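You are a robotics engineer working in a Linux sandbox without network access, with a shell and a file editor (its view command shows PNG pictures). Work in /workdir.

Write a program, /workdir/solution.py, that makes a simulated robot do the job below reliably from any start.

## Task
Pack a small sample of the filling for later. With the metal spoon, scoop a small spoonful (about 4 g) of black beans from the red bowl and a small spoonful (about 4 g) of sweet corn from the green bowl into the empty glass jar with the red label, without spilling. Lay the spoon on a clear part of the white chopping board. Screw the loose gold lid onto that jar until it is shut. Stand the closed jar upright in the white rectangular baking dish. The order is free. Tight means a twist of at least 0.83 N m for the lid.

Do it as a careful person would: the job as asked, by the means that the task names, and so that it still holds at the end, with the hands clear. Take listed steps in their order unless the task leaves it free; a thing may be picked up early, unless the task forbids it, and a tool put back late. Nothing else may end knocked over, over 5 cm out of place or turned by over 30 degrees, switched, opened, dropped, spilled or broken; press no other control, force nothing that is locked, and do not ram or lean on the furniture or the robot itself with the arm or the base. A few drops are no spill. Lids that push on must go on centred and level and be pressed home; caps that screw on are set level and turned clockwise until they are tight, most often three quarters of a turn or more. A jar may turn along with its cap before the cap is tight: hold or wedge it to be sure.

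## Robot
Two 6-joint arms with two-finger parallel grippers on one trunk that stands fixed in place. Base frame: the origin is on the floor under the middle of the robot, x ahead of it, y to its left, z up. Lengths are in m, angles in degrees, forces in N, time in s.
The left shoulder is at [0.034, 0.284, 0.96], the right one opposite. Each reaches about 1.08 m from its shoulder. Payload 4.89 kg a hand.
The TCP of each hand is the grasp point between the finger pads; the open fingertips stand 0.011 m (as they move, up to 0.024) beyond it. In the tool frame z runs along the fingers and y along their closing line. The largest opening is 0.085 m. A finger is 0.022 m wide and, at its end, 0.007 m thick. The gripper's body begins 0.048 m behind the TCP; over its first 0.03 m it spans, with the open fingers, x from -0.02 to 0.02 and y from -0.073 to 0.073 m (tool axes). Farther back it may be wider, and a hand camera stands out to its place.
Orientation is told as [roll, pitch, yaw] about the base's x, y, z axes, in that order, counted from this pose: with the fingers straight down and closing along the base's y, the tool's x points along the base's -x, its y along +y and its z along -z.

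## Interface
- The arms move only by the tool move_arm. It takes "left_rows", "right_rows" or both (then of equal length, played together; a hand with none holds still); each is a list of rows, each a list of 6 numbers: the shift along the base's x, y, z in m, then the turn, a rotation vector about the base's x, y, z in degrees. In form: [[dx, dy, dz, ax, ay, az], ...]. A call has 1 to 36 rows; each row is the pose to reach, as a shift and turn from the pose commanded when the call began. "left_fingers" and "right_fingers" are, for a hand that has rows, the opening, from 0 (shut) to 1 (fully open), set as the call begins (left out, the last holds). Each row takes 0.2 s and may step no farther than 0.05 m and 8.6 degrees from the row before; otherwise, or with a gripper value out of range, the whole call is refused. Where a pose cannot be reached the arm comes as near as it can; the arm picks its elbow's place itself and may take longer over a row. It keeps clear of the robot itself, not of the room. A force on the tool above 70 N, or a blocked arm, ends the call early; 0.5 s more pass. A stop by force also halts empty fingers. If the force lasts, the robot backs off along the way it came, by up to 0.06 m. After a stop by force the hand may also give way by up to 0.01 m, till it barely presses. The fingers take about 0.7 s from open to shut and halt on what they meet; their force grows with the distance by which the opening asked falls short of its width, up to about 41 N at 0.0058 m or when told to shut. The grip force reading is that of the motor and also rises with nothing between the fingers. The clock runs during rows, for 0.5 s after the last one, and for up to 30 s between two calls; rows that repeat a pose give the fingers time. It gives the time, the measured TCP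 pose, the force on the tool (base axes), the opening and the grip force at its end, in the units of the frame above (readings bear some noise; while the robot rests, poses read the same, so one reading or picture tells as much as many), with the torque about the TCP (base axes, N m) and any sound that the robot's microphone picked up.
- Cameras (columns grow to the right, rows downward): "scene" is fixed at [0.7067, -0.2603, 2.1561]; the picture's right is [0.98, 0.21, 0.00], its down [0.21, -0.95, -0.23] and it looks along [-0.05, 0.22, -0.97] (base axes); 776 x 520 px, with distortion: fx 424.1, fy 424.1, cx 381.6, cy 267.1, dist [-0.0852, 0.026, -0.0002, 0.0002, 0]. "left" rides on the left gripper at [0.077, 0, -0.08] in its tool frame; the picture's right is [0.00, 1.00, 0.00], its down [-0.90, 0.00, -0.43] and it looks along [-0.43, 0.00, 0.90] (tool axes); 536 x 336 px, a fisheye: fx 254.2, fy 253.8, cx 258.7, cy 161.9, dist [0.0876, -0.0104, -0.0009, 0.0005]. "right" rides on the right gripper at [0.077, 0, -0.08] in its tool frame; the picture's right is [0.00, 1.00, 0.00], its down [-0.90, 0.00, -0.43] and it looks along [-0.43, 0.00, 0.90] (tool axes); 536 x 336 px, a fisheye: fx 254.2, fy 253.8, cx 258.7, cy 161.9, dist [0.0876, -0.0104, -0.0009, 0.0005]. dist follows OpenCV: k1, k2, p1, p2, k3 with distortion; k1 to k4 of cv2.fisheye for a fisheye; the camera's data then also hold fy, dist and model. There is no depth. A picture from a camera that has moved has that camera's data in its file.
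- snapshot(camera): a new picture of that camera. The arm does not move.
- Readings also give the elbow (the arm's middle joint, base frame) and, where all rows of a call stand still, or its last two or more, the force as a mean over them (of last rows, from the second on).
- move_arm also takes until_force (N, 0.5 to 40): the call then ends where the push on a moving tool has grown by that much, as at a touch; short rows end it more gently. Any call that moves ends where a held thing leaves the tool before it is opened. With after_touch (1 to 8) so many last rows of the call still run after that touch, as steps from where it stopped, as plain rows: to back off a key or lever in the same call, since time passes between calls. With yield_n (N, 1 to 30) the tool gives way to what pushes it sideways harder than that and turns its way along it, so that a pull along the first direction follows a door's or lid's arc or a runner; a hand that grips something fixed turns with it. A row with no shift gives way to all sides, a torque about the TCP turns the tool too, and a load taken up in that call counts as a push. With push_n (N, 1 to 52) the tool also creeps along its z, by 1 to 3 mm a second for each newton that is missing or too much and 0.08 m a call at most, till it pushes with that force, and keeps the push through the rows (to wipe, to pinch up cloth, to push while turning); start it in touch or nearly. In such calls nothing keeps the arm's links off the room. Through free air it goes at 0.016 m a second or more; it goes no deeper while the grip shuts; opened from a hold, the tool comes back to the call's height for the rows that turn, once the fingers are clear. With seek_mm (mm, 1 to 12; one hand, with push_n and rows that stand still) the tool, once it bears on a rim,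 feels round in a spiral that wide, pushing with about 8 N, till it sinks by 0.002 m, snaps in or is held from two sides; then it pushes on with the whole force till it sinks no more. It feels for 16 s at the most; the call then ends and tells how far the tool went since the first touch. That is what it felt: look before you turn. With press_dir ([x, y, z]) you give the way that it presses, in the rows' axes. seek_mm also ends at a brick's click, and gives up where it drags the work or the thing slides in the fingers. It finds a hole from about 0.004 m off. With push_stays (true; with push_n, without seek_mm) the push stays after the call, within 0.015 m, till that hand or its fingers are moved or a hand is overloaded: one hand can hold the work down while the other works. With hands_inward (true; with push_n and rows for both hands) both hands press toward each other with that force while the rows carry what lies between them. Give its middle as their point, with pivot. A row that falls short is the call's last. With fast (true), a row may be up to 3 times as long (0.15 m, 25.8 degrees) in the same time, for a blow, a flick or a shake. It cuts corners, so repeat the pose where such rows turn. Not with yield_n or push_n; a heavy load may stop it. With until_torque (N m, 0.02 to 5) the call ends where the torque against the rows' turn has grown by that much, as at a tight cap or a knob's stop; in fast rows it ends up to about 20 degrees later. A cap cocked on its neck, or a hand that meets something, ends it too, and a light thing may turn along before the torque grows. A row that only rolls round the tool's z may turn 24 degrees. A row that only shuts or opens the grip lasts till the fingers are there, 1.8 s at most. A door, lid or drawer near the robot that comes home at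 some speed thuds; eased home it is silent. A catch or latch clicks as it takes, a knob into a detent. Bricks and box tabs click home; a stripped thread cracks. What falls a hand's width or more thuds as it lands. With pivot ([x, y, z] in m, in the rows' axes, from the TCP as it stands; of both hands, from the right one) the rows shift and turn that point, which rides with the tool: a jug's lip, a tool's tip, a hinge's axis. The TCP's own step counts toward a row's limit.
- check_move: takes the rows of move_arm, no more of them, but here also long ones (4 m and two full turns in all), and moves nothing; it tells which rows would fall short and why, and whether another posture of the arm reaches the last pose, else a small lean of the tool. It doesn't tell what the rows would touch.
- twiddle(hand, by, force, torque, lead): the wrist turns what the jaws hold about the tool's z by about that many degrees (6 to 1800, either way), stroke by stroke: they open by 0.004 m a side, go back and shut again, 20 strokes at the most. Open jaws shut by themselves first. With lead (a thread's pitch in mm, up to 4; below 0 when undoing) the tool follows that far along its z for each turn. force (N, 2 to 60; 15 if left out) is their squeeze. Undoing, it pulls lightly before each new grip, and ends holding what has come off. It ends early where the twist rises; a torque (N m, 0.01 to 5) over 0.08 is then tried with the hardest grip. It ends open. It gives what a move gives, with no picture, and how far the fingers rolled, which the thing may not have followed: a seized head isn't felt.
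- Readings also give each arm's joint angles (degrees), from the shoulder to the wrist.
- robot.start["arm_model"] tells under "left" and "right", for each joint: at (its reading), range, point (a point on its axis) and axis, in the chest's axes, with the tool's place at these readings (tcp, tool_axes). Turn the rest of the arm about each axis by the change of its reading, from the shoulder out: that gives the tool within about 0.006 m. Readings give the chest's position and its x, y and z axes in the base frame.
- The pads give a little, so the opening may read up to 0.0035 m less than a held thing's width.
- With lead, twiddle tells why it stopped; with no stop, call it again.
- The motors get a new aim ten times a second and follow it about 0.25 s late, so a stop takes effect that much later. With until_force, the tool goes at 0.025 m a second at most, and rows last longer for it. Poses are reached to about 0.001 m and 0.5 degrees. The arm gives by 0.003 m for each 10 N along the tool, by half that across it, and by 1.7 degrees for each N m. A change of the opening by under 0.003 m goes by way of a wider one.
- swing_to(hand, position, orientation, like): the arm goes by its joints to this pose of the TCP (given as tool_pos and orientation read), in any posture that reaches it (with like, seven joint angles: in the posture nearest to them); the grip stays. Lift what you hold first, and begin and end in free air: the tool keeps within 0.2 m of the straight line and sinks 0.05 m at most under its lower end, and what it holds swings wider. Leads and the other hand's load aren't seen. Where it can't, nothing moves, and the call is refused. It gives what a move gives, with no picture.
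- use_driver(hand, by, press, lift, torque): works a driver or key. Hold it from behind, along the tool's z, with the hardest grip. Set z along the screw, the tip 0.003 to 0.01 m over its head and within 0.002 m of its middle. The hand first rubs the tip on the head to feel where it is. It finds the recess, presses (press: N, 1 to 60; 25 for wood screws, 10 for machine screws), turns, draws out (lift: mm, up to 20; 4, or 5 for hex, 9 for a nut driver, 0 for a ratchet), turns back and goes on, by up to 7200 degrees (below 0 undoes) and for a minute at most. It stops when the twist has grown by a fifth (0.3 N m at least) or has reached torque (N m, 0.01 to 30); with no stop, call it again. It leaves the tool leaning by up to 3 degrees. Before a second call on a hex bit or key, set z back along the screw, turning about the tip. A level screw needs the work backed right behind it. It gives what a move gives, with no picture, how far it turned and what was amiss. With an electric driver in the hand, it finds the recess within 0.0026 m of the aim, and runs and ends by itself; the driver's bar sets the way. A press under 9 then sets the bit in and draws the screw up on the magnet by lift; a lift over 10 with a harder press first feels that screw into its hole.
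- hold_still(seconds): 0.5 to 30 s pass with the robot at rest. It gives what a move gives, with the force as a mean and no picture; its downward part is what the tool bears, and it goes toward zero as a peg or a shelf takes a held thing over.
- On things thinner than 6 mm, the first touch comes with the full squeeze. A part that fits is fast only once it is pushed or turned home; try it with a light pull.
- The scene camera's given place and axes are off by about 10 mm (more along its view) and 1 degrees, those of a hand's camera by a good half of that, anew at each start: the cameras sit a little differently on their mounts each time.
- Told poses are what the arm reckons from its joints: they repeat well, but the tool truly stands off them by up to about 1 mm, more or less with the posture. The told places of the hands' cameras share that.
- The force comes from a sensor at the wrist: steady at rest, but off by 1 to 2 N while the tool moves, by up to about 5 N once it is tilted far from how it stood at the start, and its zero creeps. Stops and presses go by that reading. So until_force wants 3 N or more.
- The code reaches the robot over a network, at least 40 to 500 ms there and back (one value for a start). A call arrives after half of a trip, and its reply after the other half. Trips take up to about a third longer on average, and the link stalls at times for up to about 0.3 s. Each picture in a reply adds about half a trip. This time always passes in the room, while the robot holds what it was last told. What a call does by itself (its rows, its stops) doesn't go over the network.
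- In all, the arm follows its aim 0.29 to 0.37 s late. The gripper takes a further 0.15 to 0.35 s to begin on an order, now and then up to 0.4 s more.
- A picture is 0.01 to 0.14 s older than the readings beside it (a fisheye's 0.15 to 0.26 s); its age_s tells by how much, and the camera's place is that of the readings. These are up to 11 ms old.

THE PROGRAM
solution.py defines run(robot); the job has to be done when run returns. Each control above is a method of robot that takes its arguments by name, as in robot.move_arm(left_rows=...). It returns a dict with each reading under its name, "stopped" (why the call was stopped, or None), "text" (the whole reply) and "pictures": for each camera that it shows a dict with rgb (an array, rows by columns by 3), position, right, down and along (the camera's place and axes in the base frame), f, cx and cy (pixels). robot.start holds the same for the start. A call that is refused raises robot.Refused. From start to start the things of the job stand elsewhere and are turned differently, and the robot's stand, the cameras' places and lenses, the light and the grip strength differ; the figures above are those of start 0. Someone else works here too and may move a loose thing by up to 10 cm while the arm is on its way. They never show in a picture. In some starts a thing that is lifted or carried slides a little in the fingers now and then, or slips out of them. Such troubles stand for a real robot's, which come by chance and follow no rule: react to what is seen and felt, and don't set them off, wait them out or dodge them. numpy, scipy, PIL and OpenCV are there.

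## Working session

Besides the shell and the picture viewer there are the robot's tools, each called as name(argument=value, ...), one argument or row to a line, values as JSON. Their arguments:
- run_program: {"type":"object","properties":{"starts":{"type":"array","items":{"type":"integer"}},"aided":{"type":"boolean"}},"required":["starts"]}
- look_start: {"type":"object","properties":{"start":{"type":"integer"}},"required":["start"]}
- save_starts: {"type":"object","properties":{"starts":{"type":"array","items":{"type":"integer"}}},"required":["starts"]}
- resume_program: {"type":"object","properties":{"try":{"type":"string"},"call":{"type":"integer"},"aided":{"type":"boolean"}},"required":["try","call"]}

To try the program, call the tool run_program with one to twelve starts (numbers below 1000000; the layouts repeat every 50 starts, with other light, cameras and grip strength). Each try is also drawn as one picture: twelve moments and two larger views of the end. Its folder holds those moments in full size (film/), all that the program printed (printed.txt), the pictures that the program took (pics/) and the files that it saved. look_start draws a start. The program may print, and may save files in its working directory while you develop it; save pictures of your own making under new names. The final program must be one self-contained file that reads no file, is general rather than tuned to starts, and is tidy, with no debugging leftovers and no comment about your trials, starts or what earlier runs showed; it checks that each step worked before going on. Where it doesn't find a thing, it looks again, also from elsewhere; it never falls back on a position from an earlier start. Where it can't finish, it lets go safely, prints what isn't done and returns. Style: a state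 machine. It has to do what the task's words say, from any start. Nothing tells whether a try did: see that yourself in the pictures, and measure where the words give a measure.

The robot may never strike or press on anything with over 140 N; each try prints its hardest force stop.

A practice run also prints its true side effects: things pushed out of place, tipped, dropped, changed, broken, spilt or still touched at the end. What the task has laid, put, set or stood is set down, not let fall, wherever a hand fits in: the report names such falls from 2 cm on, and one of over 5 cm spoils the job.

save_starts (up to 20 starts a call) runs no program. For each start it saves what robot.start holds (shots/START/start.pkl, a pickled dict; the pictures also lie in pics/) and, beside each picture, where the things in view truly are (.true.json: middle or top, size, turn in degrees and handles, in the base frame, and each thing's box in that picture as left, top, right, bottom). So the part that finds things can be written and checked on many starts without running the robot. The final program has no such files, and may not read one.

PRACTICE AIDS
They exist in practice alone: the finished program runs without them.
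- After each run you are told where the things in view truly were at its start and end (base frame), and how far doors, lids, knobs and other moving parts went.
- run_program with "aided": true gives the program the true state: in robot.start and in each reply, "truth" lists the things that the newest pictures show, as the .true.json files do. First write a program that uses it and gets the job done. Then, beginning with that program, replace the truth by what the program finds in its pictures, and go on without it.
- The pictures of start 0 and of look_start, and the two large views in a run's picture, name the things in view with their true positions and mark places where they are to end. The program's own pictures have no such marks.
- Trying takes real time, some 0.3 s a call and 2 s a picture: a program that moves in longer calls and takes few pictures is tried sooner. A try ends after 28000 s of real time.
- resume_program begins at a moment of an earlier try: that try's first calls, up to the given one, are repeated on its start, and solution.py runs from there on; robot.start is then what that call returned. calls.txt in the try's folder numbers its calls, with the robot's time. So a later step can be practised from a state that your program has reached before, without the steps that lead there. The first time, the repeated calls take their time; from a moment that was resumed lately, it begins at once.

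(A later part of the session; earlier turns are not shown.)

```bash
cd /workdir; cat dev/parts/10_head.py dev/parts/20_camera.py
```

```text
"""Spoon beans and corn into a jar, lay the spoon on the board, shut the jar, stand it in the dish.

The job is a state machine (class Job).  Both hand cameras calibrate themselves on the
pattern of the counter; every thing is found in their pictures and looked at again just
before it is used.  The left hand picks the spoon up and passes it to the right hand,
which scoops, pours and lays it down.  The left hand holds the jar while the right hand
screws the lid on.  Lengths are in m, angles in degrees, forces in N, masses in g.
A pose is a 4 x 4 matrix in the base frame.
"""
import collections
import contextlib
import itertools
import time

import cv2
import numpy as np
from scipy import ndimage
from scipy.optimize import least_squares
from scipy.spatial.transform import Rotation, Slerp

UP = np.array([0.0, 0.0, 1.0])
FINGERS_DOWN = np.diag([-1.0, 1.0, -1.0])


class Trouble(Exception):
    """A step cannot be done as things stand."""


class OutOfReach(Trouble):
    """No pose or route keeps within the joints' ranges and clear of the room."""


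class Lost(Trouble):
    """A thing is not where it was thought to be."""

    def __init__(self, thing, how):
        super().__init__(f"the {thing.name} {how}")
        self.thing = thing


# ---------------------------------------------------------------- geometry

def frame(position=(0.0, 0.0, 0.0), axes=np.eye(3)):
    pose = np.eye(4)
    pose[:3, :3], pose[:3, 3] = axes, position
    return pose


def spot(pose):
    return pose[..., :3, 3]


def placed(pose, points):
    """Points that are given in the axes of a pose (or of many), in the base frame."""
    return np.asarray(points) @ pose[..., :3, :3].swapaxes(-1, -2) + spot(pose)[..., None, :]


def shifted(pose, shift):
    return frame(shift) @ pose


def raised(pose, height):
    return shifted(pose, height * UP)


def drawn_back(pose, distance):
    return pose @ frame((0.0, 0.0, -distance))


def attitude(yaw, pitch=0.0, roll=0.0):
    """Axes whose x heads along yaw and dips by pitch, rolled about that x."""
    return Rotation.from_euler("ZYX", [yaw, pitch, roll], degrees=True).as_matrix()


def aim(yaw, dip, roll=0.0):
    """Tool axes: the fingers head along yaw and dip; with no roll the camera is on top."""
    return attitude(yaw, dip, roll) @ np.array([[0.0, 0.0, 1.0], [0.0, -1.0, 0.0], [1.0, 0.0, 0.0]])


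def heading(yaw):
    return np.array([np.cos(np.radians(yaw)), np.sin(np.radians(yaw)), 0.0])


def bearing(vector):
    return float(np.degrees(np.arctan2(vector[1], vector[0])))


def wrap(degrees):
    return (degrees + 180.0) % 360.0 - 180.0


def at_height(xy, z):
    return np.array([xy[0], xy[1], z], float)


def apart(a, b):
    """Distance between two places as seen from above."""
    return float(np.hypot(a[0] - b[0], a[1] - b[1]))


def strides(poses):
    """Lengths and turns of the steps between successive poses."""
    poses = np.asarray(poses)
    cosine = (np.einsum("nij,nij->n", poses[1:, :3, :3], poses[:-1, :3, :3]) - 1) / 2
    return np.linalg.norm(np.diff(spot(poses), axis=0), axis=1), np.degrees(np.arccos(np.clip(cosine, -1, 1)))


def between(poses, marks, wanted):
    """Poses at the wanted marks, along a way that passes the given poses at their marks."""
    poses, wanted = np.asarray(poses), np.clip(wanted, marks[0], marks[-1])
    result = np.tile(np.eye(4), (len(wanted), 1, 1))
    result[:, :3, :3] = Slerp(marks, Rotation.from_matrix(poses[:, :3, :3]))(wanted).as_matrix()
    result[:, :3, 3] = np.column_stack([np.interp(wanted, marks, values) for values in spot(poses).T])
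    return result


def paced(poses, step, swing):
    """Marks that count the steps along a way, where a step may be that long and turn that far."""
    lengths, turns = strides(poses)
    return np.r_[0.0, np.cumsum(np.maximum(lengths / step, turns / swing) + 1e-6)]


def subdivided(poses, step=0.015, swing=6.0):
    marks = paced(poses, step, swing)
    return between(poses, marks, np.union1d(marks, np.arange(0.0, marks[-1])))


# ---------------------------------------------------------------- cameras

def smooth(image, sigma):
    return cv2.GaussianBlur(np.asarray(image, np.float32), (0, 0), sigma)


def ramp(values, zero, one):
    return np.clip((values - zero) / (one - zero), 0, 1)


def edge_field(rgb):
    """Per pixel, a vector at twice the angle of the colour edge there; its length nears 1 on strong edges."""
    logs = np.log(smooth(rgb, 0.7) + 25)
    channels = np.dstack([logs.mean(2), 2.5 * (logs[..., 0] - logs[..., 1]), 2 * (logs[..., 1] - logs[..., 2])])
    down, across = np.gradient(channels, axis=(0, 1))
    tensor = smooth(np.dstack([(down * down).sum(2), (across * across).sum(2), (down * across).sum(2)]), 0.7)
    energy = tensor[..., 0] + tensor[..., 1]
    energy += 4 * np.median(energy) + 1e-4
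    return np.dstack([tensor[..., 0] - tensor[..., 1], -2 * tensor[..., 2]]) / energy[..., None]


def tints_of(rgb):
    """Per pixel, how far it is of each colour that matters here, from 0 to 1."""
    red, green, blue = np.moveaxis(np.log(rgb.astype(np.float32) + 6), 2, 0)
    warmth, yellowness = red - green, green - blue
    light = np.log((rgb.mean(2, dtype=np.float32) + 6) / np.float32(np.median(rgb) + 6))
    return {"red": ramp(warmth - 0.5 * yellowness, 0.3, 0.5),
            "green": ramp(yellowness - warmth, 0.1, 0.25) * ramp(warmth, 0.28, 0.18),
            "yellow": ramp(yellowness - warmth, 0.15, 0.45),
            "black": ramp(light, -0.5, -0.9),
            "grey": ramp(warmth + yellowness, 0.6, 0.35),
            "white": ramp(light, 0.1, 0.35) * ramp(warmth + yellowness, 0.55, 0.35)}


class Chart:
    """A raster over a level rectangle: rows run along the base's x, columns along its y."""

    def __init__(self, low, high, step):
        self.low, self.high, self.step = np.array(low[:2], float), np.array(high[:2], float), step
        self.shape = tuple(np.round((self.high - self.low) / step).astype(int) + 1)

    @classmethod
    def around(cls, centre, reach, step):
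        return cls(np.array(centre[:2]) - reach, np.array(centre[:2]) + reach, step)

    def place(self, cell):
        return self.low + self.step * np.asarray(cell, float)

    def cell(self, xy):
        return (np.asarray(xy, float)[..., :2] - self.low) / self.step

    def points(self, z):
        xy = self.place(np.moveaxis(np.indices(self.shape), 0, -1))
        return np.dstack([xy, np.full(self.shape, z)])


class View:
    """A fisheye picture of a hand camera, with the place that it was taken from."""

    def __init__(self, picture, hand, mount_error, robot_balls):
        self.hand, self.rgb = hand, np.ascontiguousarray(picture["rgb"], np.uint8)
        self.focal = np.array([picture["f"], picture.get("fy", picture["f"])])
        self.centre = np.array([picture["cx"], picture["cy"]])
        self.lens = np.asarray(picture["dist"], float)[:4]
        self.told_origin = np.array(picture["position"], float)
        self.told_axes = np.array([picture["right"], picture["down"], picture["along"]], float)
        self.mount_with(mount_error)
        self.free_depth = self._free_depth(robot_balls)
        self.edges, self.tints = edge_field(self.rgb), tints_of(self.rgb)

    def mount_with(self, error):
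        """Correct the told place by a shift and a rotation vector in the camera's axes."""
        self.origin = self.told_origin + error[:3] @ self.told_axes
        self.axes = Rotation.from_rotvec(error[3:]).as_matrix() @ self.told_axes

    def _free_depth(self, balls):
        """For each pixel, how far it sees before the robot or the lens's dark corners are in the way."""
        rows, columns = self.rgb.shape[:2]
        local = self.local_rays(np.moveaxis(np.mgrid[1.5:rows:4, 1.5:columns:4][::-1], 0, -1))
        offsets = balls[:, :3] - self.origin
        distances = np.linalg.norm(offsets, axis=1)
        ahead = local @ self.axes @ offsets.T
        covered = (ahead > 0) & (distances ** 2 - ahead ** 2 < (balls[:, 3] + 0.003) ** 2)
        depth = np.where(covered & (distances > 0.05), distances + balls[:, 3], 9.0).min(-1)
        depth[local[..., 2] < 0.48] = 0
        return cv2.resize(depth.astype(np.float32), (columns, rows), interpolation=cv2.INTER_NEAREST)

    def _stretch(self, angle):
        return 1 + np.polyval(np.r_[self.lens[::-1], 0.0], angle * angle)

    def pixels(self, points):
        local = (np.asarray(points, float) - self.origin) @ self.axes.T
        off_axis = np.hypot(local[..., 0], local[..., 1]) + 1e-12
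        angle = np.minimum(np.arctan2(off_axis, local[..., 2]), 1.5)
        scale = angle * self._stretch(angle) / off_axis
        return local[..., :2] * scale[..., None] * self.focal + self.centre

    def local_rays(self, pixels):
        flat = (np.asarray(pixels, float) - self.centre) / self.focal
        radius = np.linalg.norm(flat, axis=-1, keepdims=True) + 1e-12
        angle = radius
        for _ in range(10):
            angle = radius / self._stretch(angle)
        return np.concatenate([flat / radius * np.sin(angle), np.cos(angle)], -1)

    def on_level(self, local_rays, z):
        """Where these rays meet the level z."""
        rays = local_rays @ self.axes
        return self.origin + rays * ((z - self.origin[2]) / rays[..., 2])[..., None]

    def sample(self, points, image=None):
        """The picture's values at these points (a 2-d array of them), and which are in sight."""
        where = self.pixels(points).astype(np.float32)
        image = self.rgb if image is None else image
        values = cv2.remap(image, where, None, cv2.INTER_LINEAR, borderMode=cv2.BORDER_REPLICATE)
        free = cv2.remap(self.free_depth, where, None, cv2.INTER_NEAREST)
        return values.astype(np.float32), np.linalg.norm(points - self.origin, axis=-1) < free

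    def sees(self, points):
        """The share of these points that are in sight."""
        return float(self.sample(np.reshape(points, (1, -1, 3)))[1].mean())


def fine_pattern(view, points):
    """The counter's grain as this view shows it at the charted points, and where it is sharp."""
    rgb, seen = view.sample(points)
    grey = np.log(rgb.sum(2) + 30)
    offset = points - view.origin
    seen &= np.linalg.norm(offset, axis=2) < -1.6 * offset[..., 2]
    grain = smooth(grey, 0.8) - smooth(grey, 4)
    return np.tanh(grain / 0.08) * seen, seen


def peak_offset(score, peak):
    """Sub-cell place of a peak that does not lie on the border."""
    i, j = peak
    lines = (score[i - 1:i + 2, j], score[i, j - 1:j + 2])
    return np.array([0.5 * (a - c) / min(a - 2 * b + c, -1e-9) for a, b, c in lines])


def match_patterns(chart, first, second, reach, half=14):
    """Pairs of places where two charted patterns show the same bit of counter."""
    (image_a, seen_a), (image_b, seen_b) = first, second
    usable = cv2.erode((seen_a & seen_b).astype(np.uint8), np.ones((2 * half + 5,) * 2))
    edge = half + reach
    pairs = []
    for i, j in itertools.product(*(range(edge, size - edge, 20) for size in chart.shape)):
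        patch = image_a[i - half:i + half + 1, j - half:j + half + 1]
        if not usable[i, j] or patch.std() < 0.1:
            continue
        area = image_b[i - edge:i + edge + 1, j - edge:j + edge + 1]
        score = cv2.matchTemplate(area, patch, cv2.TM_CCOEFF_NORMED)
        peak = np.unravel_index(score.argmax(), score.shape)
        if score[peak] > 0.55 and 0 < min(peak) and max(peak) < 2 * reach:
            shift = np.array(peak) + peak_offset(score, peak) - reach
            pairs.append([chart.place([i, j]), chart.place(shift + [i, j])])
    return np.array(pairs)


def calibrate(views, counter_guess):
    """Fit the mount errors of the cameras and the counter's height, so that the views agree.

    Returns the errors by hand, the height, and the places at which they see bare counter.
    """
    hands = sorted({view.hand for view in views})
    chart = Chart((0.34, -0.72), (1.2, 0.84), 0.0015)
    spread = np.r_[np.tile([0.005] * 3 + [0.012] * 3, len(hands)), 0.03]
    fit = np.zeros(len(spread))

    def adopt(values):
        for view in views:
            start = 6 * hands.index(view.hand)
            view.mount_with((values * spread)[start:start + 6])
        return counter_guess + values[-1] * spread[-1]

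    def misfits(values):
        z = adopt(values)
        return [(a.on_level(rays_a, z) - b.on_level(rays_b, z))[:, :2] for a, b, rays_a, rays_b in links]

    def residuals(values):
        return np.r_[np.concatenate(misfits(values)).ravel() / 0.0005, 0.5 * values]

    for reach, scales in ((22, (8.0, 2.0)), (4, (1.0,))):
        z = adopt(fit)
        points = chart.points(z)
        patterns = [fine_pattern(view, points) for view in views]
        links = []
        for (a, pattern_a), (b, pattern_b) in itertools.combinations(zip(views, patterns), 2):
            pairs = match_patterns(chart, pattern_a, pattern_b, reach)
            if len(pairs) >= 5:
                places = np.dstack([pairs, np.full(pairs.shape[:2], z)])
                links.append((a, b, a.local_rays(a.pixels(places[:, 0])), b.local_rays(b.pixels(places[:, 1]))))
        if not links:
            raise Trouble("the cameras find no pattern on the counter")
        for scale in scales:
            fit = least_squares(residuals, fit, loss="cauchy", f_scale=scale, max_nfev=25).x
    bare = np.concatenate([a.on_level(rays, z)[np.linalg.norm(misfit, axis=1) < 0.001]
                           for (a, _, rays, _), misfit in zip(links, misfits(fit))])
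    errors = {hand: (fit * spread)[6 * k:6 * k + 6] for k, hand in enumerate(hands)}
    return errors, adopt(fit), bare
```

```bash
cd /workdir; cat dev/parts/25_things.py dev/parts/27_find.py
```

```text
# ---------------------------------------------------------------- things

def circle(radius, height, count=32, half_arc=180):
    return np.array([radius * heading(yaw) + height * UP for yaw in np.linspace(-half_arc, half_arc, count + 1)])


def strokes(*lines, longest=0.012):
    """Lines through points, cut into short strokes: an array of pairs of points."""
    pieces = []
    for a, b in itertools.chain(*(zip(line, line[1:]) for line in map(np.asarray, lines))):
        cuts = np.linspace(a, b, int(np.ceil(np.linalg.norm(b - a) / longest)) + 1)
        pieces += zip(cuts, cuts[1:])
    return np.array(pieces)


def mirrored(line, *signs):
    return [np.asarray(line) * sign for sign in ((1, 1, 1),) + signs]


def dots(half_length, half_width, height, count=5):
    return np.array([(x, y, height) for x in np.linspace(-half_length, half_length, count)
                     for y in np.linspace(-half_width, half_width, count)])


def shifts(*reaches, step=0.0015):
    """Poses on a grid that reaches that far along x, y and z."""
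    lines = [np.linspace(-reach, reach, 2 * round(reach / step) + 1) for reach in reaches]
    return np.array([frame(shift) for shift in itertools.product(*lines)])


QUARTERS = ((1, -1, 1), (-1, 1, 1), (-1, -1, 1))


class Thing:
    """A thing on the counter or in a hand.  Its axes begin at the middle of its foot."""

    name = ""
    blocks = ()         # upright rounded boxes that cover it: half length, half width, rounding, height
    signs = ()          # what a picture shows of it: an edge or a tint, the strokes or points, a weight
    yaws = (0,)         # the turns in which it looks different
    plain = 0.75        # the likeness from which it counts as seen
    thinnest = 0.0      # a grip narrower than this has lost it
    level_only = False  # it may not be rolled over
    outline = ()        # the signs that it shows in the hand
    slides = ()         # how it may slide in the fingers, which close along its y
    rolls = ()          # how it may roll in them, about its x

    def __init__(self):
        self.rest, self.carrier = None, None
        self.handled = False    # from then on it may also stand on the board or in the dish
        self.ruled_out = []     # places at which a close look has not found it

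    def flanks(self, eye):
        """More signs, which depend on where the camera is (in the thing's axes)."""
        return []

    @property
    def pose(self):
        return self.carrier.pose @ self.carrier.hold if self.carrier else self.rest

    @property
    def place(self):
        return spot(self.pose)

    @property
    def yaw(self):
        return bearing(self.pose[:3, 0])


class Bowl(Thing):
    plain = 0.9

    def __init__(self, name, radius, height, tint, filling, cover):
        super().__init__()
        self.name, self.radius, self.height, self.filling = name, radius, height, filling
        self.cover = cover                  # square mm of the spoon that a spoonful of the filling hides
        self.mouth, self.level = radius - 0.004, height - 0.035
        self.depth = 0.005                  # how deep the next scoop goes
        self.poured, self.given = 0.0, 0.0  # how much of the filling has left the spoon, and is in the jar
        self.blocks = [(0, 0, radius, height)]
        self.signs = [("edge", strokes(circle(radius - 0.0038, height, 40), circle(radius, height - 0.001, 40)), 1.0),
                      (tint, circle(radius - 0.0015, height), 0.3), (filling, dots(0.015, 0.015, height - 0.025), 0.3)]

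    def weigh(self, spoon_pose, view):
        """The mass of the heap on the spoon."""
        return SPOONFUL * (load_on(spoon_pose, view, self.filling) / self.cover) ** 1.5


class Jar(Thing):
    name, radius, height, mouth = "jar", 0.0375, 0.158, 0.023
    label = (0.017, 0.092)      # the heights of its edges
    girth = 0.069               # a grip narrower than this no longer has it by the body
    blocks = [(0, 0, radius, 0.125), (0, 0, 0.031, 0.163)]
    balls = np.array([(0, 0, z, 0.038) for z in (0.038, 0.08, 0.125)]
                     + [(*point, 0.012) for point in circle(0.026, 0.012, 8)])
    signs = [("edge", strokes(circle(0.0244, height, 32), circle(0.0272, height - 0.001, 32)), 0.7),
             ("edge", strokes(circle(radius, label[1], 24)), 0.3), ("edge", strokes(circle(radius, label[0], 24)), 0.1),
             ("red", circle(0.025, 0.07), 0.1)]
    plain, thinnest, level_only = 0.6, 0.045, True

    def flanks(self, eye):
        half_arc = np.degrees(np.arccos(min(self.radius / np.hypot(*eye[:2]), 0.9)))
        sides = [[self.radius * heading(yaw) + z * UP for z in self.label] for yaw in (-half_arc, half_arc)]
        arcs = np.array([circle(self.radius, z, 24, 0.85 * half_arc) for z in self.label])
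        facing = attitude(bearing(eye)).T
        return [("edge", strokes(*sides) @ facing, 0.45), ("edge", strokes(*arcs) @ facing, 0.35),
                ("red", (arcs[1] - 0.0025 * UP) @ facing, 0.2), ("red", (arcs[1] + 0.006 * UP) @ facing, -0.1)]


class Lid(Thing):
    name, radius, height = "lid", 0.0305, 0.0145
    blocks = [(0, 0, radius, height)]
    balls = np.array([(*point, 0.008) for point in circle(0.023, 0.008, 8)])
    signs = [("edge", strokes(circle(0.0295, 0.0135)), 0.7), ("yellow", circle(0.026, height), 0.4),
             ("yellow", circle(0.038, 0.012), -0.4)]
    outline, slides, thinnest = signs, shifts(0.009, 0.0, 0.009), 0.04

    def flanks(self, eye):
        return [("edge", strokes(circle(self.radius, 0.003, 16, 60)) @ attitude(bearing(eye)).T, 0.15)]


class Spoon(Thing):
    name, height = "spoon", 0.018
    blocks = [(0.08, 0.004, 0.015, height)]
    balls = np.array([(-0.04, 0, 0.007, 0.007), (-0.01, 0, 0.012, 0.007), (0.02, 0, 0.016, 0.007),
                      (0.052, 0, 0.016, 0.016), (0.078, 0, 0.016, 0.016)])
    edge = np.array([(-0.0945, 0, 0.003), (-0.093, 0.004, 0.003), (-0.088, 0.006, 0.002), (-0.07, 0.006, 0.002),
                     (-0.05, 0.0052, 0.005), (-0.025, 0.0043, 0.009), (0, 0.0035, 0.0135), (0.025, 0.003, 0.017),
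                     (0.031, 0.0035, 0.016), (0.035, 0.008, 0.0145), (0.04, 0.0135, 0.014), (0.046, 0.017, 0.014),
                     (0.053, 0.019, 0.014), (0.06, 0.0195, 0.014), (0.067, 0.019, 0.014), (0.074, 0.0172, 0.014),
                     (0.081, 0.0145, 0.014), (0.087, 0.011, 0.014), (0.092, 0.0062, 0.014), (0.0945, 0, 0.014)])
    tip = edge[-1]
    hub = np.array([0.064, 0.0, 0.038])     # the centre about which its bowl rocks
    underside = np.array([(0, 0), (-0.005, -0.006), (-0.015, -0.011), (-0.029, -0.014), (-0.045, -0.012),
                          (-0.055, -0.006), (-0.061, 0), (-0.07, 0.002), (-0.0945, -0.0015), (-0.145, -0.01),
                          (-0.175, -0.014), (-0.189, -0.013)])      # along and up, from the tip
    outline = [("edge", strokes(*mirrored(edge[8:], (1, -1, 1)), longest=0.005), 0.9),
               ("edge", strokes(*mirrored(edge[:8], (1, -1, 1)), longest=0.013), 0.7)]
    hollow = dots(0.012, 0.01, 0.012, 3) + (0.06, 0, 0)
    signs = outline + [("grey", hollow, 0.2), ("white", hollow, -0.3), ("grey", edge[2:8] * (1, 0, 1), 0.15),
                       ("grey", np.concatenate(mirrored(edge[3:18] + (0, 0.01, 0), (1, -1, 1))), -0.15),
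                       ("red", edge * (1, 0, 1), -0.7)]
    yaws, slides, rolls = range(0, 360, 4), shifts(0.015, 0.0015, 0.0), (-12, 12, -24, 24, -36, 36)
    plain, thinnest = 0.78, 0.003


class Board(Thing):
    name, height, floor = "board", 0.009, 0.009
    blocks = [(0.19, 0.126, 0.01, height)]
    edge = [(0, 0.136, height), (0.19, 0.136, height), (0.2, 0.126, height), (0.2, 0, height)]
    signs = [("edge", strokes(*mirrored(edge, *QUARTERS), longest=0.02), 1.0), ("white", dots(0.18, 0.12, height, 7), 0.3)]
    yaws, plain = range(0, 180, 3), 0.92


class Dish(Thing):
    name, height, floor = "dish", 0.06, 0.006
    blocks = [(0.115, 0.08, 0.025, height), (0.15, 0.04, 0.015, height)]
    edge = [(x, y, 0.06) for x, y in ((0, 0.104), (0.113, 0.104), (0.131, 0.096), (0.139, 0.078), (0.139, 0.062),
                                      (0.16, 0.048), (0.165, 0.038), (0.165, 0))]
    signs = [("edge", strokes(*mirrored(edge, *QUARTERS), longest=0.016), 1.0), ("white", dots(0.125, 0.09, height, 7), 0.3)]
    yaws, plain = range(0, 180, 3), 0.92


WORK_AREA = Chart((0.38, -0.58), (1.13, 0.8), 0.0025)
CLUTTER = 0.13          # beyond the work area, things are taken to stand this high


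class Room:
    """The counter and what is known to stand on it."""

    def __init__(self, counter):
        self.counter = counter
        self.beans = Bowl("bean bowl", 0.062, 0.074, "red", "black", 620)
        self.corn = Bowl("corn bowl", 0.056, 0.072, "green", "yellow", 640)
        self.jar, self.lid, self.spoon, self.board, self.dish = Jar(), Lid(), Spoon(), Board(), Dish()
        self.things = [self.board, self.dish, self.beans, self.corn, self.jar, self.lid, self.spoon]

    def _distances(self, points, ignore):
        """For each block of the things that stand here, how far the points are beside it and above it."""
        for thing in self.things:
            if thing.rest is None or thing.carrier or thing in ignore:
                continue
            local = (points - thing.place) @ thing.pose[:3, :3]
            for half_length, half_width, rounding, height in thing.blocks:
                beyond = np.maximum(np.abs(local[..., :2]) - (half_length, half_width), 0)
                yield np.hypot(beyond[..., 0], beyond[..., 1]) - rounding, local[..., 2] - height

    def footroom(self, points, ignore=()):
        """As seen from above, the least distance of the points from the things that stand here."""
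        return min((beside.min() for beside, _ in self._distances(points, ignore)), default=1.0)

    def ground(self, thing, place):
        """The height at which the thing stands, if it stands at this place."""
        for tray in (self.board, self.dish):
            if thing.handled and self.footroom(place, [other for other in self.things if other is not tray]) < 0:
                return self.counter + tray.floor
        return self.counter

    def clearance(self, balls, ignore=()):
        """For each set of balls, its least distance from the counter and the things that stand here."""
        x, y, least = balls[..., 0], balls[..., 1], balls[..., 2] - self.counter
        (front, right), (back, left) = WORK_AREA.low, WORK_AREA.high
        unseen = np.maximum(np.minimum(np.minimum(left - y, y - right), back - x), front - x), least - CLUTTER
        for beside, above in [unseen, *self._distances(balls[..., :3], ignore)]:
            outside = np.hypot(np.maximum(beside, 0), np.maximum(above, 0))
            least = np.minimum(least, outside + np.minimum(np.maximum(beside, above), 0))
        return (least - balls[..., 3]).min(-1)
# ---------------------------------------------------------------- finding things

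SHARP = 0.42            # pictures taken from farther away count for less


def likeness(thing, poses, views, signs=None):
    """For each pose, how well the views show the thing there: about 0 for not at all, 1 for plainly."""
    eyes = [(view.origin - spot(poses).mean(0)) @ poses[0, :3, :3] for view in views]
    distances = np.linalg.norm(eyes, axis=1)
    sums, shares = 0.0, 0.0
    for view, eye, trust in zip(views, eyes, (min(distances.min(), SHARP) / distances) ** 2):
        shown = [*(thing.signs if signs is None else signs), *thing.flanks(eye)]
        values, seen = zip(*(evidence(view, poses, kind, where) for kind, where, _ in shown))
        sums, shares = sums + trust * np.array(values), shares + trust * np.array(seen)
    return np.array([weight for _, _, weight in shown]) @ (sums / np.maximum(shares, 0.6))


def evidence(view, poses, kind, where):
    """For each pose, how much of one sign the view shows, and how much of it is in sight."""
    if kind == "edge":
        first, last = placed(poses, where[:, 0]), placed(poses, where[:, 1])
        step = view.pixels(last) - view.pixels(first)
        angle = 2 * np.arctan2(step[..., 1], step[..., 0])
        field, seen = view.sample((first + last) / 2, view.edges)
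        values = field[..., 0] * np.cos(angle) + field[..., 1] * np.sin(angle)
    else:
        values, seen = view.sample(placed(poses, where), view.tints[kind])
    return (values * seen).mean(1), seen.mean(1)


def climb(score, pose, moves, rounds=4):
    """Step the pose by mixes of these moves (shift, then turn, in its own axes) while the score grows."""
    mixes = np.array(list(itertools.product((0, -1, 1), repeat=len(moves)))) @ np.array(moves, float)
    best = None
    for size in 0.5 ** np.arange(rounds):
        steps = np.tile(np.eye(4), (len(mixes), 1, 1))
        steps[:, :3, 3] = size * mixes[:, :3]
        steps[:, :3, :3] = Rotation.from_rotvec(size * mixes[:, 3:], degrees=True).as_matrix()
        for _ in range(6):
            scores = score(pose @ steps)
            pose, best = pose @ steps[scores.argmax()], scores.max()
            if scores.argmax() == 0:
                break
    return pose, float(best)


def charted(views, chart, z, layer):
    """What the views show on a level, as a mean that favours the near ones; layer reads one view."""
    points = chart.points(z)
    total, weights = 0.0, 0.0
    for view in views:
        values, seen = layer(view, points)
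        weight = (seen / np.linalg.norm(points - view.origin, axis=2) ** 2)[..., None]
        total, weights = total + np.atleast_3d(values) * weight, weights + weight
    return (total / (weights + 1.0)).astype(np.float32)


def edge_layer(view, points):
    """The edge field, with its angles counted from the base's x."""
    field, seen = view.sample(points, view.edges)
    along_x, along_y = np.gradient(view.pixels(points), axis=(0, 1))
    half = 0.5 * np.arctan2(field[..., 1], field[..., 0])
    x = np.cos(half) * along_y[..., 1] - np.sin(half) * along_y[..., 0]
    y = np.sin(half) * along_x[..., 0] - np.cos(half) * along_x[..., 1]
    angle = 2 * np.arctan2(y, x)
    return np.hypot(field[..., 0], field[..., 1])[..., None] * np.dstack([np.cos(angle), np.sin(angle)]), seen


def proposals(thing, views, chart, base):
    """Poses of a thing that stands at the height base within the chart, the likeliest first."""
    reach = int(max(np.abs(where[..., :2]).max() for _, where, _ in thing.signs) * 1.25 / chart.step) + 5
    wide = Chart(chart.low - reach * chart.step, chart.high + reach * chart.step, chart.step)
    layers = []
    for kind, where, weight in thing.signs:
        level = base + where[..., 2].mean()
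        if kind == "edge":
            field = smooth(charted(views, wide, level, edge_layer), 0.6)
            steps = where[:, 1] - where[:, 0]
            angles = 2 * np.arctan2(steps[:, 1], steps[:, 0])
            layers += [(field[..., axis], where.mean(1), weight, angles - axis * np.pi / 2) for axis in (0, 1)]
        else:
            image = charted(views, wide, level, lambda view, points: view.sample(points, view.tints[kind]))
            layers.append((image[..., 0], where, weight, None))
    rows, columns = chart.shape
    best, best_yaw = np.full(chart.shape, -9, np.float32), np.zeros(chart.shape)
    for yaw in thing.yaws:
        score = np.zeros(chart.shape, np.float32)
        for image, points, weight, angles in layers:
            cells = np.round((points @ attitude(yaw).T)[:, :2] / chart.step).astype(int) + reach
            factors = np.ones(len(points)) if angles is None else np.cos(angles + 2 * np.radians(yaw))
            for (i, j), factor in zip(cells, np.float32(weight * factors / len(points))):
                score += factor * image[i:i + rows, j:j + columns]
        best_yaw[score > best], best = yaw, np.maximum(score, best)
    peaks = np.argwhere(best == ndimage.maximum_filter(best, 9))
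    for peak in sorted(map(tuple, peaks), key=lambda peak: -best[peak]):
        yield frame(at_height(chart.place(peak), base), attitude(best_yaw[peak]))


def settled(thing, pose, views, reach=0.0):
    """The pose of a standing thing near this one at which the views show it best, and its likeness."""
    def score(poses):
        return likeness(thing, poses, views)

    guesses = pose @ shifts(reach, reach, 0.0)
    moves = [(0.002, 0, 0, 0, 0, 0), (0, 0.002, 0, 0, 0, 0)] + [(0, 0, 0, 0, 0, 1.5)] * (len(thing.yaws) > 1)
    return climb(score, guesses[score(guesses).argmax()], moves)


def close_up(jar, view):
    """How far a hand that faces the jar sees it off its place, ahead and aside; the axes of that, and its likeness."""
    facing = attitude(bearing(jar.place - view.origin))
    offsets = np.array(list(itertools.product(np.arange(-20, 31) * 0.003, np.arange(-12, 13) * 0.001, (-0.0015, 0, 0.0015))))
    poses = np.array([frame(jar.place + facing @ offset, facing) for offset in offsets])
    scores = likeness(jar, poses, [view], jar.outline)
    best = np.argmax(scores - 2 * np.minimum(np.abs(offsets[:, 0]), 0.02))
    return offsets[best], facing, scores[best]


def find(thing, views, chart, base, allowed):
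    """The allowed pose within the chart at which the views show the thing best, and its likeness."""
    poses = itertools.islice(filter(allowed, proposals(thing, views, chart, base)), 6)
    return max((settled(thing, pose, views) for pose in poses), key=lambda fit: fit[1], default=(None, 0.0))


def in_hand(thing, views):
    """The pose at which the views show a held thing best, and its likeness: it may have slid or turned."""
    def score(poses):
        return likeness(thing, poses, views, thing.outline)

    pads = thing.carrier.pose @ frame(PAD_MIDDLE * UP)
    pitched = np.array([pads @ frame(axes=attitude(0, pitch)) @ np.linalg.inv(pads) for pitch in np.arange(-24, 24.1, 1.2)])
    pivot = frame(spot(pads), thing.pose[:3, :3])
    moves = np.diag([0.001, 0.0007, 0.001, 3.0, 0.7, 0.5])[[0, 1, 2, 3, 4, 5] if thing.rolls else [0, 1, 2, 4]]
    starts = []
    for roll in (0, *thing.rolls):
        rolled = pivot @ frame(axes=attitude(0, 0, roll)) @ np.linalg.inv(pivot) @ thing.pose
        guesses = (pitched[:, None] @ rolled @ thing.slides).reshape(-1, 4, 4)
        starts.append(guesses[score(guesses).argmax()])
    likeliest = np.argsort(-score(np.array(starts)))[:4]
    return max((climb(score, starts[k], moves, rounds=2) for k in likeliest), key=lambda fit: fit[1])
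```

```bash
cd /workdir; cat dev/parts/30_arm.py
```

```text
# ---------------------------------------------------------------- arms

UPPER_ARM, FOREARM, WRIST_OFFSET, WRIST_LINK, HAND_LENGTH = 0.425, 0.392, 0.134, 0.1, 0.2421
JOINT_RANGES = np.array([(-75, 165), (-48, 107), (17, 160), (-61, 268), (14, 143), (-173, 173)])
WIDEST_GAP = 0.085
CAMERA = np.array([0.077, 0.0, -0.08])
PAD_MIDDLE = 0.011
RESTS = [(0.33, 0.06, 0.33), (0.36, 0.24, 0.33), (0.5, 0.24, 0.38)]    # ahead of the shoulder, outward, over the counter
JAR_LEG = 0.045         # how far the jar is carried between two readings of the grip

# Paces: how far the tool may go and turn in one row.
BRISK, STEADY, SCOOPING, GENTLE, CREEP = (0.045, 8.0), (0.022, 7.0), (0.012, 5.0), (0.008, 4.0), (0.003, 2.0)


def fingertip(gap):
    """How far the fingertips stand beyond the TCP."""
    return float(np.interp(gap, [0.03, 0.05, 0.064, 0.075, WIDEST_GAP], [0.024, 0.022, 0.0195, 0.016, 0.011]))


def gripper_balls(gap):
    """Balls (x, y, z, radius in the tool's axes) that cover the gripper and its camera."""
    tip, side = fingertip(gap), gap / 2
    finger = [(0, side + 0.006, tip - 0.01, 0.011), (0, side + 0.007, tip - 0.028, 0.012),
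              (0, 0.009 + 0.57 * gap, tip - 0.054, 0.019), (0, 0.043 + 0.15 * gap, -0.07, 0.021)]
    middle = [(0, 0, -0.076, 0.03), (0, 0, -0.112, 0.04), (0, 0, -0.15, 0.04), (0, 0, -0.195, 0.042),
              (0.082, 0, -0.098, 0.022), (0.055, 0, -0.115, 0.016), (-0.04, 0, -0.1, 0.028)]
    return np.array(finger + [(x, -y, z, radius) for x, y, z, radius in finger] + middle)


def balls_at(poses, balls):
    centres = placed(poses, balls[:, :3])
    return np.concatenate([centres, np.broadcast_to(balls[:, 3:], centres.shape[:-1] + (1,))], -1)


def gaps_between(balls, others):
    """For each set of balls, its least distance from the other balls."""
    offsets = balls[..., :, None, :3] - others[:, :3]
    return (np.linalg.norm(offsets, axis=-1) - balls[..., :, None, 3] - others[:, 3]).min(axis=(-1, -2))


class Link:
    """The line to the robot: makes the calls and keeps the newest readings."""

    def __init__(self, robot):
        self.robot, self.readings, self.moved = robot, robot.start, False

    def call(self, control, **arguments):
        try:
            reply = getattr(self.robot, control)(**arguments)
        except self.robot.Refused as refusal:
            raise Trouble(f"{control} was refused: {refusal}") from refusal
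        self.readings, self.moved = {**self.readings, **reply}, control != "snapshot"
        return reply

    def settle(self):
        """Pictures are older than the readings beside them: let the arm come to rest first."""
        if self.moved:
            time.sleep(0.6)


class Arm:
    """One arm: its readings, its kinematics and its moves."""

    def __init__(self, link, name, room):
        self.link, self.name, self.room = link, name, room
        self.side = 1 if name == "left" else -1
        start = link.robot.start
        self.base = np.array(start["chest position"]) + start["arm_model"][name]["point"][0]
        self.partner = None
        self.mount_error = np.zeros(6)
        self.held, self.hold = None, None
        self.grounded = False           # what it holds stands firm and may be let go
        self.aimed = self.pose          # where it was last sent
        self.shunned = []               # such aims at the times when something went wrong

    def reading(self, what):
        return np.array(self.link.readings[f"{self.name}_{what}"], float)

    @property
    def pose(self):
        turned = Rotation.from_euler("xyz", self.reading("orientation"), degrees=True)
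        return frame(self.reading("tool_pos"), turned.as_matrix() @ FINGERS_DOWN)

    @property
    def gap(self):
        return float(self.reading("finger_gap"))

    @property
    def sagging(self):
        return self.held is self.room.jar and self.gap < Jar.girth

    @property
    def cramped(self):
        return self.clearance([self.pose], beside=self.partner.balls()[0])[0] < 0.025

    def take(self, thing):
        """Note that the thing now rides in this hand."""
        pose = thing.pose
        if thing.carrier:
            thing.carrier.part_with_held()
        if len(thing.yaws) == 1:
            pose = frame(spot(pose), attitude(bearing(self.pose[:3, 1]) - 90))
        self.held, self.hold = thing, np.linalg.inv(self.pose) @ pose
        thing.carrier, thing.handled = self, True

    def part_with_held(self):
        thing = self.held
        thing.rest, thing.carrier = thing.pose, None
        self.held, self.hold, self.grounded = None, None, False

    def carrying(self, thing_poses):
        """The tool's poses that bring the held thing to these."""
        return np.asarray(thing_poses) @ np.linalg.inv(self.hold)

    # -- planning

    def posture(self, poses):
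        """Joint angles for these poses of the tool, and balls that cover the arm's links."""
        along, camera_side = poses[:, :3, 2], poses[:, :3, 0]
        wrist = spot(poses) - HAND_LENGTH * along
        offset = wrist - self.base
        span = np.maximum(np.hypot(offset[:, 0], offset[:, 1]), WRIST_OFFSET)
        pan = np.arctan2(offset[:, 1], offset[:, 0]) + self.side * np.arcsin(WRIST_OFFSET / span)
        ahead = np.column_stack([np.cos(pan), np.sin(pan), 0 * pan])
        inward = self.side * np.cross(ahead, UP)
        link = self.side * np.cross(inward, along)
        link /= np.linalg.norm(link, axis=1, keepdims=True) + 1e-9
        knuckle = wrist - WRIST_LINK * link
        forearm_end = knuckle - WRIST_OFFSET * inward
        out, high = ((forearm_end - self.base) * ahead).sum(1), forearm_end[:, 2] - self.base[2]
        bend = np.arccos(np.clip((out ** 2 + high ** 2 - UPPER_ARM ** 2 - FOREARM ** 2)
                                 / (2 * UPPER_ARM * FOREARM), -1, 1))
        lean = np.arctan2(out, high) - np.arctan2(FOREARM * np.sin(bend), UPPER_ARM + FOREARM * np.cos(bend))
        nod = lean + bend + np.arctan2(link[:, 2], (link * ahead).sum(1))
        swivel = np.arccos(np.clip((along * inward).sum(1), -1, 1))
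        roll = np.arctan2(self.side * (np.cross(link, camera_side) * along).sum(1), -(link * camera_side).sum(1))
        joints = np.degrees(np.column_stack([-self.side * pan, lean, bend, nod, swivel, roll]))
        joints[:, 3] = (joints[:, 3] + 76.5) % 360 - 76.5
        elbow = self.base + UPPER_ARM * (np.sin(lean)[:, None] * ahead + np.cos(lean)[:, None] * UP)
        tubes = [(wrist + 0.015 * link, knuckle - 0.015 * link, 4, 0.045),
                 (knuckle, forearm_end - 0.015 * inward, 4, 0.048), (forearm_end, elbow, 8, 0.05),
                 (elbow, elbow + 0.15 * inward, 3, 0.07),
                 (elbow + 0.138 * inward, (elbow + self.base) / 2 + 0.138 * inward, 4, 0.06)]
        balls = [np.column_stack([a + share * (b - a), np.full(len(a), radius)])
                 for a, b, count, radius in tubes for share in np.linspace(0, 1, count)]
        return joints, np.stack(balls, 1)

    def reached(self, joints):
        """The tool's poses at these joint angles."""
        pan, lean, bend, nod, swivel, roll = np.radians(joints).T[..., None]
        ahead = np.hstack([np.cos(pan), -self.side * np.sin(pan), 0 * pan])
        inward = self.side * np.cross(ahead, UP)
        upper, fore, link = (np.sin(angle) * ahead + np.cos(angle) * UP
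                             for angle in (lean, lean + bend, np.pi / 2 + lean + bend - nod))
        along = np.cos(swivel) * inward + np.sin(swivel) * self.side * np.cross(link, inward)
        camera_side = np.sin(roll) * self.side * np.cross(along, link) - np.cos(roll) * link
        places = self.base + UPPER_ARM * upper + FOREARM * fore + WRIST_OFFSET * inward + WRIST_LINK * link + HAND_LENGTH * along
        axes = np.stack([camera_side, np.cross(along, camera_side), along], -1)
        return np.array([frame(*pose) for pose in zip(places, axes)])

    def balls(self, poses=None, gap=None, laden=True):
        """Balls that cover the arm, the gripper and what it holds, at each of these poses."""
        poses = self.pose[None] if poses is None else np.asarray(poses)
        parts = [self.posture(poses)[1], balls_at(poses, gripper_balls(self.gap if gap is None else gap))]
        if laden and self.held:
            parts.append(balls_at(poses @ self.hold, self.held.balls))
        return np.concatenate(parts, 1)

    def fixed_beside(self):
        """The other arm's balls, if it holds something and so does not make way."""
        return self.partner.balls()[0] if self.partner.held else None

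    def clearance(self, poses, gap=None, laden=True, ignore=(), beside=None):
        """For each pose: the clearance from the room and from the balls beside it, if any."""
        balls = self.balls(poses, gap, laden)
        clearance = self.room.clearance(balls, ignore)
        return clearance if beside is None else np.minimum(clearance, gaps_between(balls, beside) - 0.01)

    def leeway(self, poses, **checks):
        """The clearance, shrunk near the end of a joint's range, and negative beyond that."""
        joints = self.posture(np.asarray(poses))[0]
        slack = np.minimum(joints - JOINT_RANGES[:, 0], JOINT_RANGES[:, 1] - joints).min(1)
        return np.minimum(self.clearance(poses, **checks), 0.01 + np.minimum(0.002 * slack, 0.015 * slack))

    def continuous(self, poses):
        return np.abs(np.diff(self.posture(np.asarray(poses))[0], axis=0)).max(initial=0) < 90

    def winding(self, pose):
        """To which side the wrist is rolled; it cannot change sides with the camera on top."""
        return np.sign(self.posture(pose[None])[0][0, 5])

    def effort(self, pose):
        """The farthest that a joint has to turn on the way to this pose."""
        return float(np.ptp(self.posture(np.array([self.pose, pose]))[0], axis=0).max())

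    def mishaps(self, way):
        """How often something has gone wrong at a pose of this way."""
        offsets = [np.linalg.inv(pose) @ np.asarray(way) for pose in self.shunned]
        return sum(((np.linalg.norm(spot(offset), axis=1) < 0.02) & (np.einsum("nii->n", offset) > 3.93)).any()
                   for offset in offsets)

    def ranked(self, ways, penalties=None, need=0.004, **checks):
        """Indices of the usable ways (lists of poses), those with most leeway for least effort first."""
        scores = {}
        for k, way in enumerate(ways):
            room = self.leeway(way, **checks).min()
            if room >= need and self.continuous(way):
                costs = 3e-5 * self.effort(way[0]) + 0.015 * self.mishaps(way) + (penalties[k] if penalties else 0.0)
                scores[k] = min(room, 0.03) - costs
        return sorted(scores, key=scores.get, reverse=True)

    def best(self, ways, penalties=None, **checks):
        for k in self.ranked(ways, penalties, **checks):
            return ways[k]
        raise OutOfReach(f"the {self.name} hand finds no pose with room enough")

    def route(self, goal, beside=None):
        """The shortest roomy way to the goal, over or round what stands between."""
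        start = self.pose
        turn = goal[:3, :3] @ start[:3, :3].T
        twist = np.degrees(np.arctan2(turn[1, 0] - turn[0, 1], turn[0, 0] + turn[1, 1]))
        shares = np.linspace(0, 1, 25)
        arch = np.minimum(1, 4 * np.minimum(shares, 1 - shares))[:, None]
        bulges = [(0, 0, 0), (-0.12, 0, 0), (-0.06, 0.2 * self.side, 0), (0.1, 0, 0.05)]
        levels = [min(start[2, 3], goal[2, 3]) + lift for lift in (0.0, 0.03, 0.06, 0.1, 0.15, 0.22)]

        def climbed(pose, level, slant):
            return shifted(pose, max(0.0, level - pose[2, 3]) * (UP + slant * heading(bearing(self.base - spot(pose)))))

        upright = self.held and self.held.level_only
        windings = [(twist, 0), (twist - np.copysign(360, twist), 0)] + [(twist, 360), (twist, -360)] * (not upright)
        ways = []
        for level, slant in itertools.product(levels, (0.0, 0.7)):
            first, last = climbed(start, level, slant), climbed(goal, level, slant)
            middles = [] if upright else [self.reached(np.linspace(*self.posture(np.array([first, last]))[0], len(shares)))]
            for yaw, roll in windings:
                middle = between([first, frame(spot(last), attitude(-yaw) @ last[:3, :3])], [0, 1], shares)
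                yawed, rolled = (Rotation.from_rotvec(np.outer(shares, UP * angle), True).as_matrix() for angle in (yaw, roll))
                middle[:, :3, :3] = yawed @ middle[:, :3, :3] @ rolled
                middles.append(middle)
            for middle, bulge in itertools.product(middles, bulges):
                ways.append(np.array([start, *map(shifted, middle, arch * bulge), goal]))
        at_ends = max(self.leeway([start, goal], beside=beside).min() - 0.003, -0.02)
        best_way, best_room = None, min(0.004, at_ends)
        for way in sorted(ways, key=lambda way: paced(way, 0.03, 8.0)[-1]):
            fine = subdivided(way)
            room = self.leeway(fine, beside=beside).min() if self.continuous(fine) else -1.0
            if room >= min(0.015, at_ends):
                return way
            if room > best_room:
                best_way, best_room = way, room
        if best_way is None:
            raise OutOfReach(f"the {self.name} hand finds no clear route")
        return best_way

    # -- moving

    def send(self, poses, gap=None, **options):
        """One call through these poses; tells why it was stopped, if it was."""
        start, sagged = self.pose, self.sagging
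        turns = Rotation.from_matrix(poses[:, :3, :3] @ start[:3, :3].T).as_rotvec(degrees=True)
        options[f"{self.name}_rows"] = np.hstack([spot(poses) - spot(start), turns]).tolist()
        if gap is not None:
            options[f"{self.name}_fingers"] = float(gap / WIDEST_GAP)
        stopped = self.link.call("move_arm", **options)["stopped"]
        if self.held and self.gap < self.held.thinnest:
            thing = self.held
            self.part_with_held()
            raise Lost(thing, f"has left the {self.name} hand")
        if self.sagging and not sagged:
            raise Trouble(f"the jar has slid down in the {self.name} hand")
        return stopped

    def follow(self, way, pace=BRISK, **options):
        """Go through the poses, easing in and out; tells whether a touch or a twist ended the move."""
        way, self.aimed = np.concatenate([[self.pose], way]), way[-1]
        marks = paced(way, *pace)
        calls = max(marks[-1] / 31, strides(way)[0].sum() / JAR_LEG if self.held is self.room.jar else 0.0)
        legs = np.linspace(0, marks[-1], int(np.ceil(calls)) + 1)
        for begin, end in zip(legs, legs[1:]):
            rows = np.arange(int(np.ceil(end - begin)) + 2)
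            speeds = np.minimum(1, np.minimum(rows + 1, len(rows) - rows) / 3)
            speeds = speeds if speeds.sum() >= end - begin else np.ones(len(rows))
            poses = between(way, marks, begin + (end - begin) * np.cumsum(speeds) / speeds.sum())
            stopped = self.send(poses, **options)
            if stopped and "asked" in stopped:
                return True
            if stopped:
                raise Trouble(f"the {self.name} arm was stopped: {stopped}")
        if np.linalg.norm(spot(self.pose) - spot(self.aimed)) > 0.009:
            raise OutOfReach(f"the {self.name} arm fell short of its goal")
        return False

    def go(self, goal, pace=BRISK, **options):
        """Travel to the goal by a clear route; the other arm makes way if it has to and can."""
        beside, way = self.partner.balls()[0], None
        if self.partner.held or self.clearance([goal], beside=beside)[0] >= min(0.01, self.clearance([goal])[0]):
            with contextlib.suppress(OutOfReach):
                way = self.route(goal, beside)
        if way is None and not self.partner.held:
            self.partner.rest(self.balls(self.route(goal)[::4]).reshape(-1, 4))
        self.follow(self.route(goal, self.partner.balls()[0]) if way is None else way, pace, **options)

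    def rest(self, beside=None):
        """Withdraw to the arm's own side, clear of these balls, keeping what it holds level."""
        tilts = [self.pose[:3, :3]] + [FINGERS_DOWN] * (not self.held)
        for (x, y, height), tilt in itertools.product(RESTS, tilts):
            place = at_height(self.base + (x, y * self.side, 0.0), self.room.counter + height)
            ways = [[frame(place, attitude(yaw) @ tilt)] for yaw in range(-180, 180, 15)]
            for k in self.ranked(ways, need=0.012, beside=beside)[:2]:
                with contextlib.suppress(OutOfReach):
                    return self.follow(self.route(ways[k][0], self.partner.balls()[0]), STEADY if self.held else BRISK)
        raise OutOfReach(f"the {self.name} hand finds no place to wait at")

    def grip(self, gap):
        """Set the fingers and wait for them."""
        self.send(self.pose[None], gap)

    def let_go(self, gap, distance):
        """Open the fingers and draw the hand back that far."""
        if self.held:
            self.part_with_held()
        self.grip(min(gap, WIDEST_GAP))
        self.follow([drawn_back(self.pose, distance)], STEADY)

    def stand_clear(self):
        """Let go and draw back, if the hand is close to something."""
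        if self.held or self.cramped:
            self.let_go(self.gap + 0.03, 0.075)

    def look(self):
        self.link.settle()
        picture = self.link.call("snapshot", camera=self.name)["pictures"][self.name]
        robot_balls = np.concatenate([arm.balls(laden=False)[0] for arm in (self, self.partner)])
        return View(picture, self.name, self.mount_error, robot_balls)

    def viewpoints(self, target, distance, elevation, offside=18.0, yaws=range(0, 360, 15)):
        """Tool poses whose camera sees the target from that far and high, offside of the fingers."""
        poses = []
        for yaw in yaws:
            axes = aim(yaw, elevation - offside)
            poses.append(frame(target - distance * attitude(yaw, elevation)[:, 0] - axes @ CAMERA, axes))
        return poses
```

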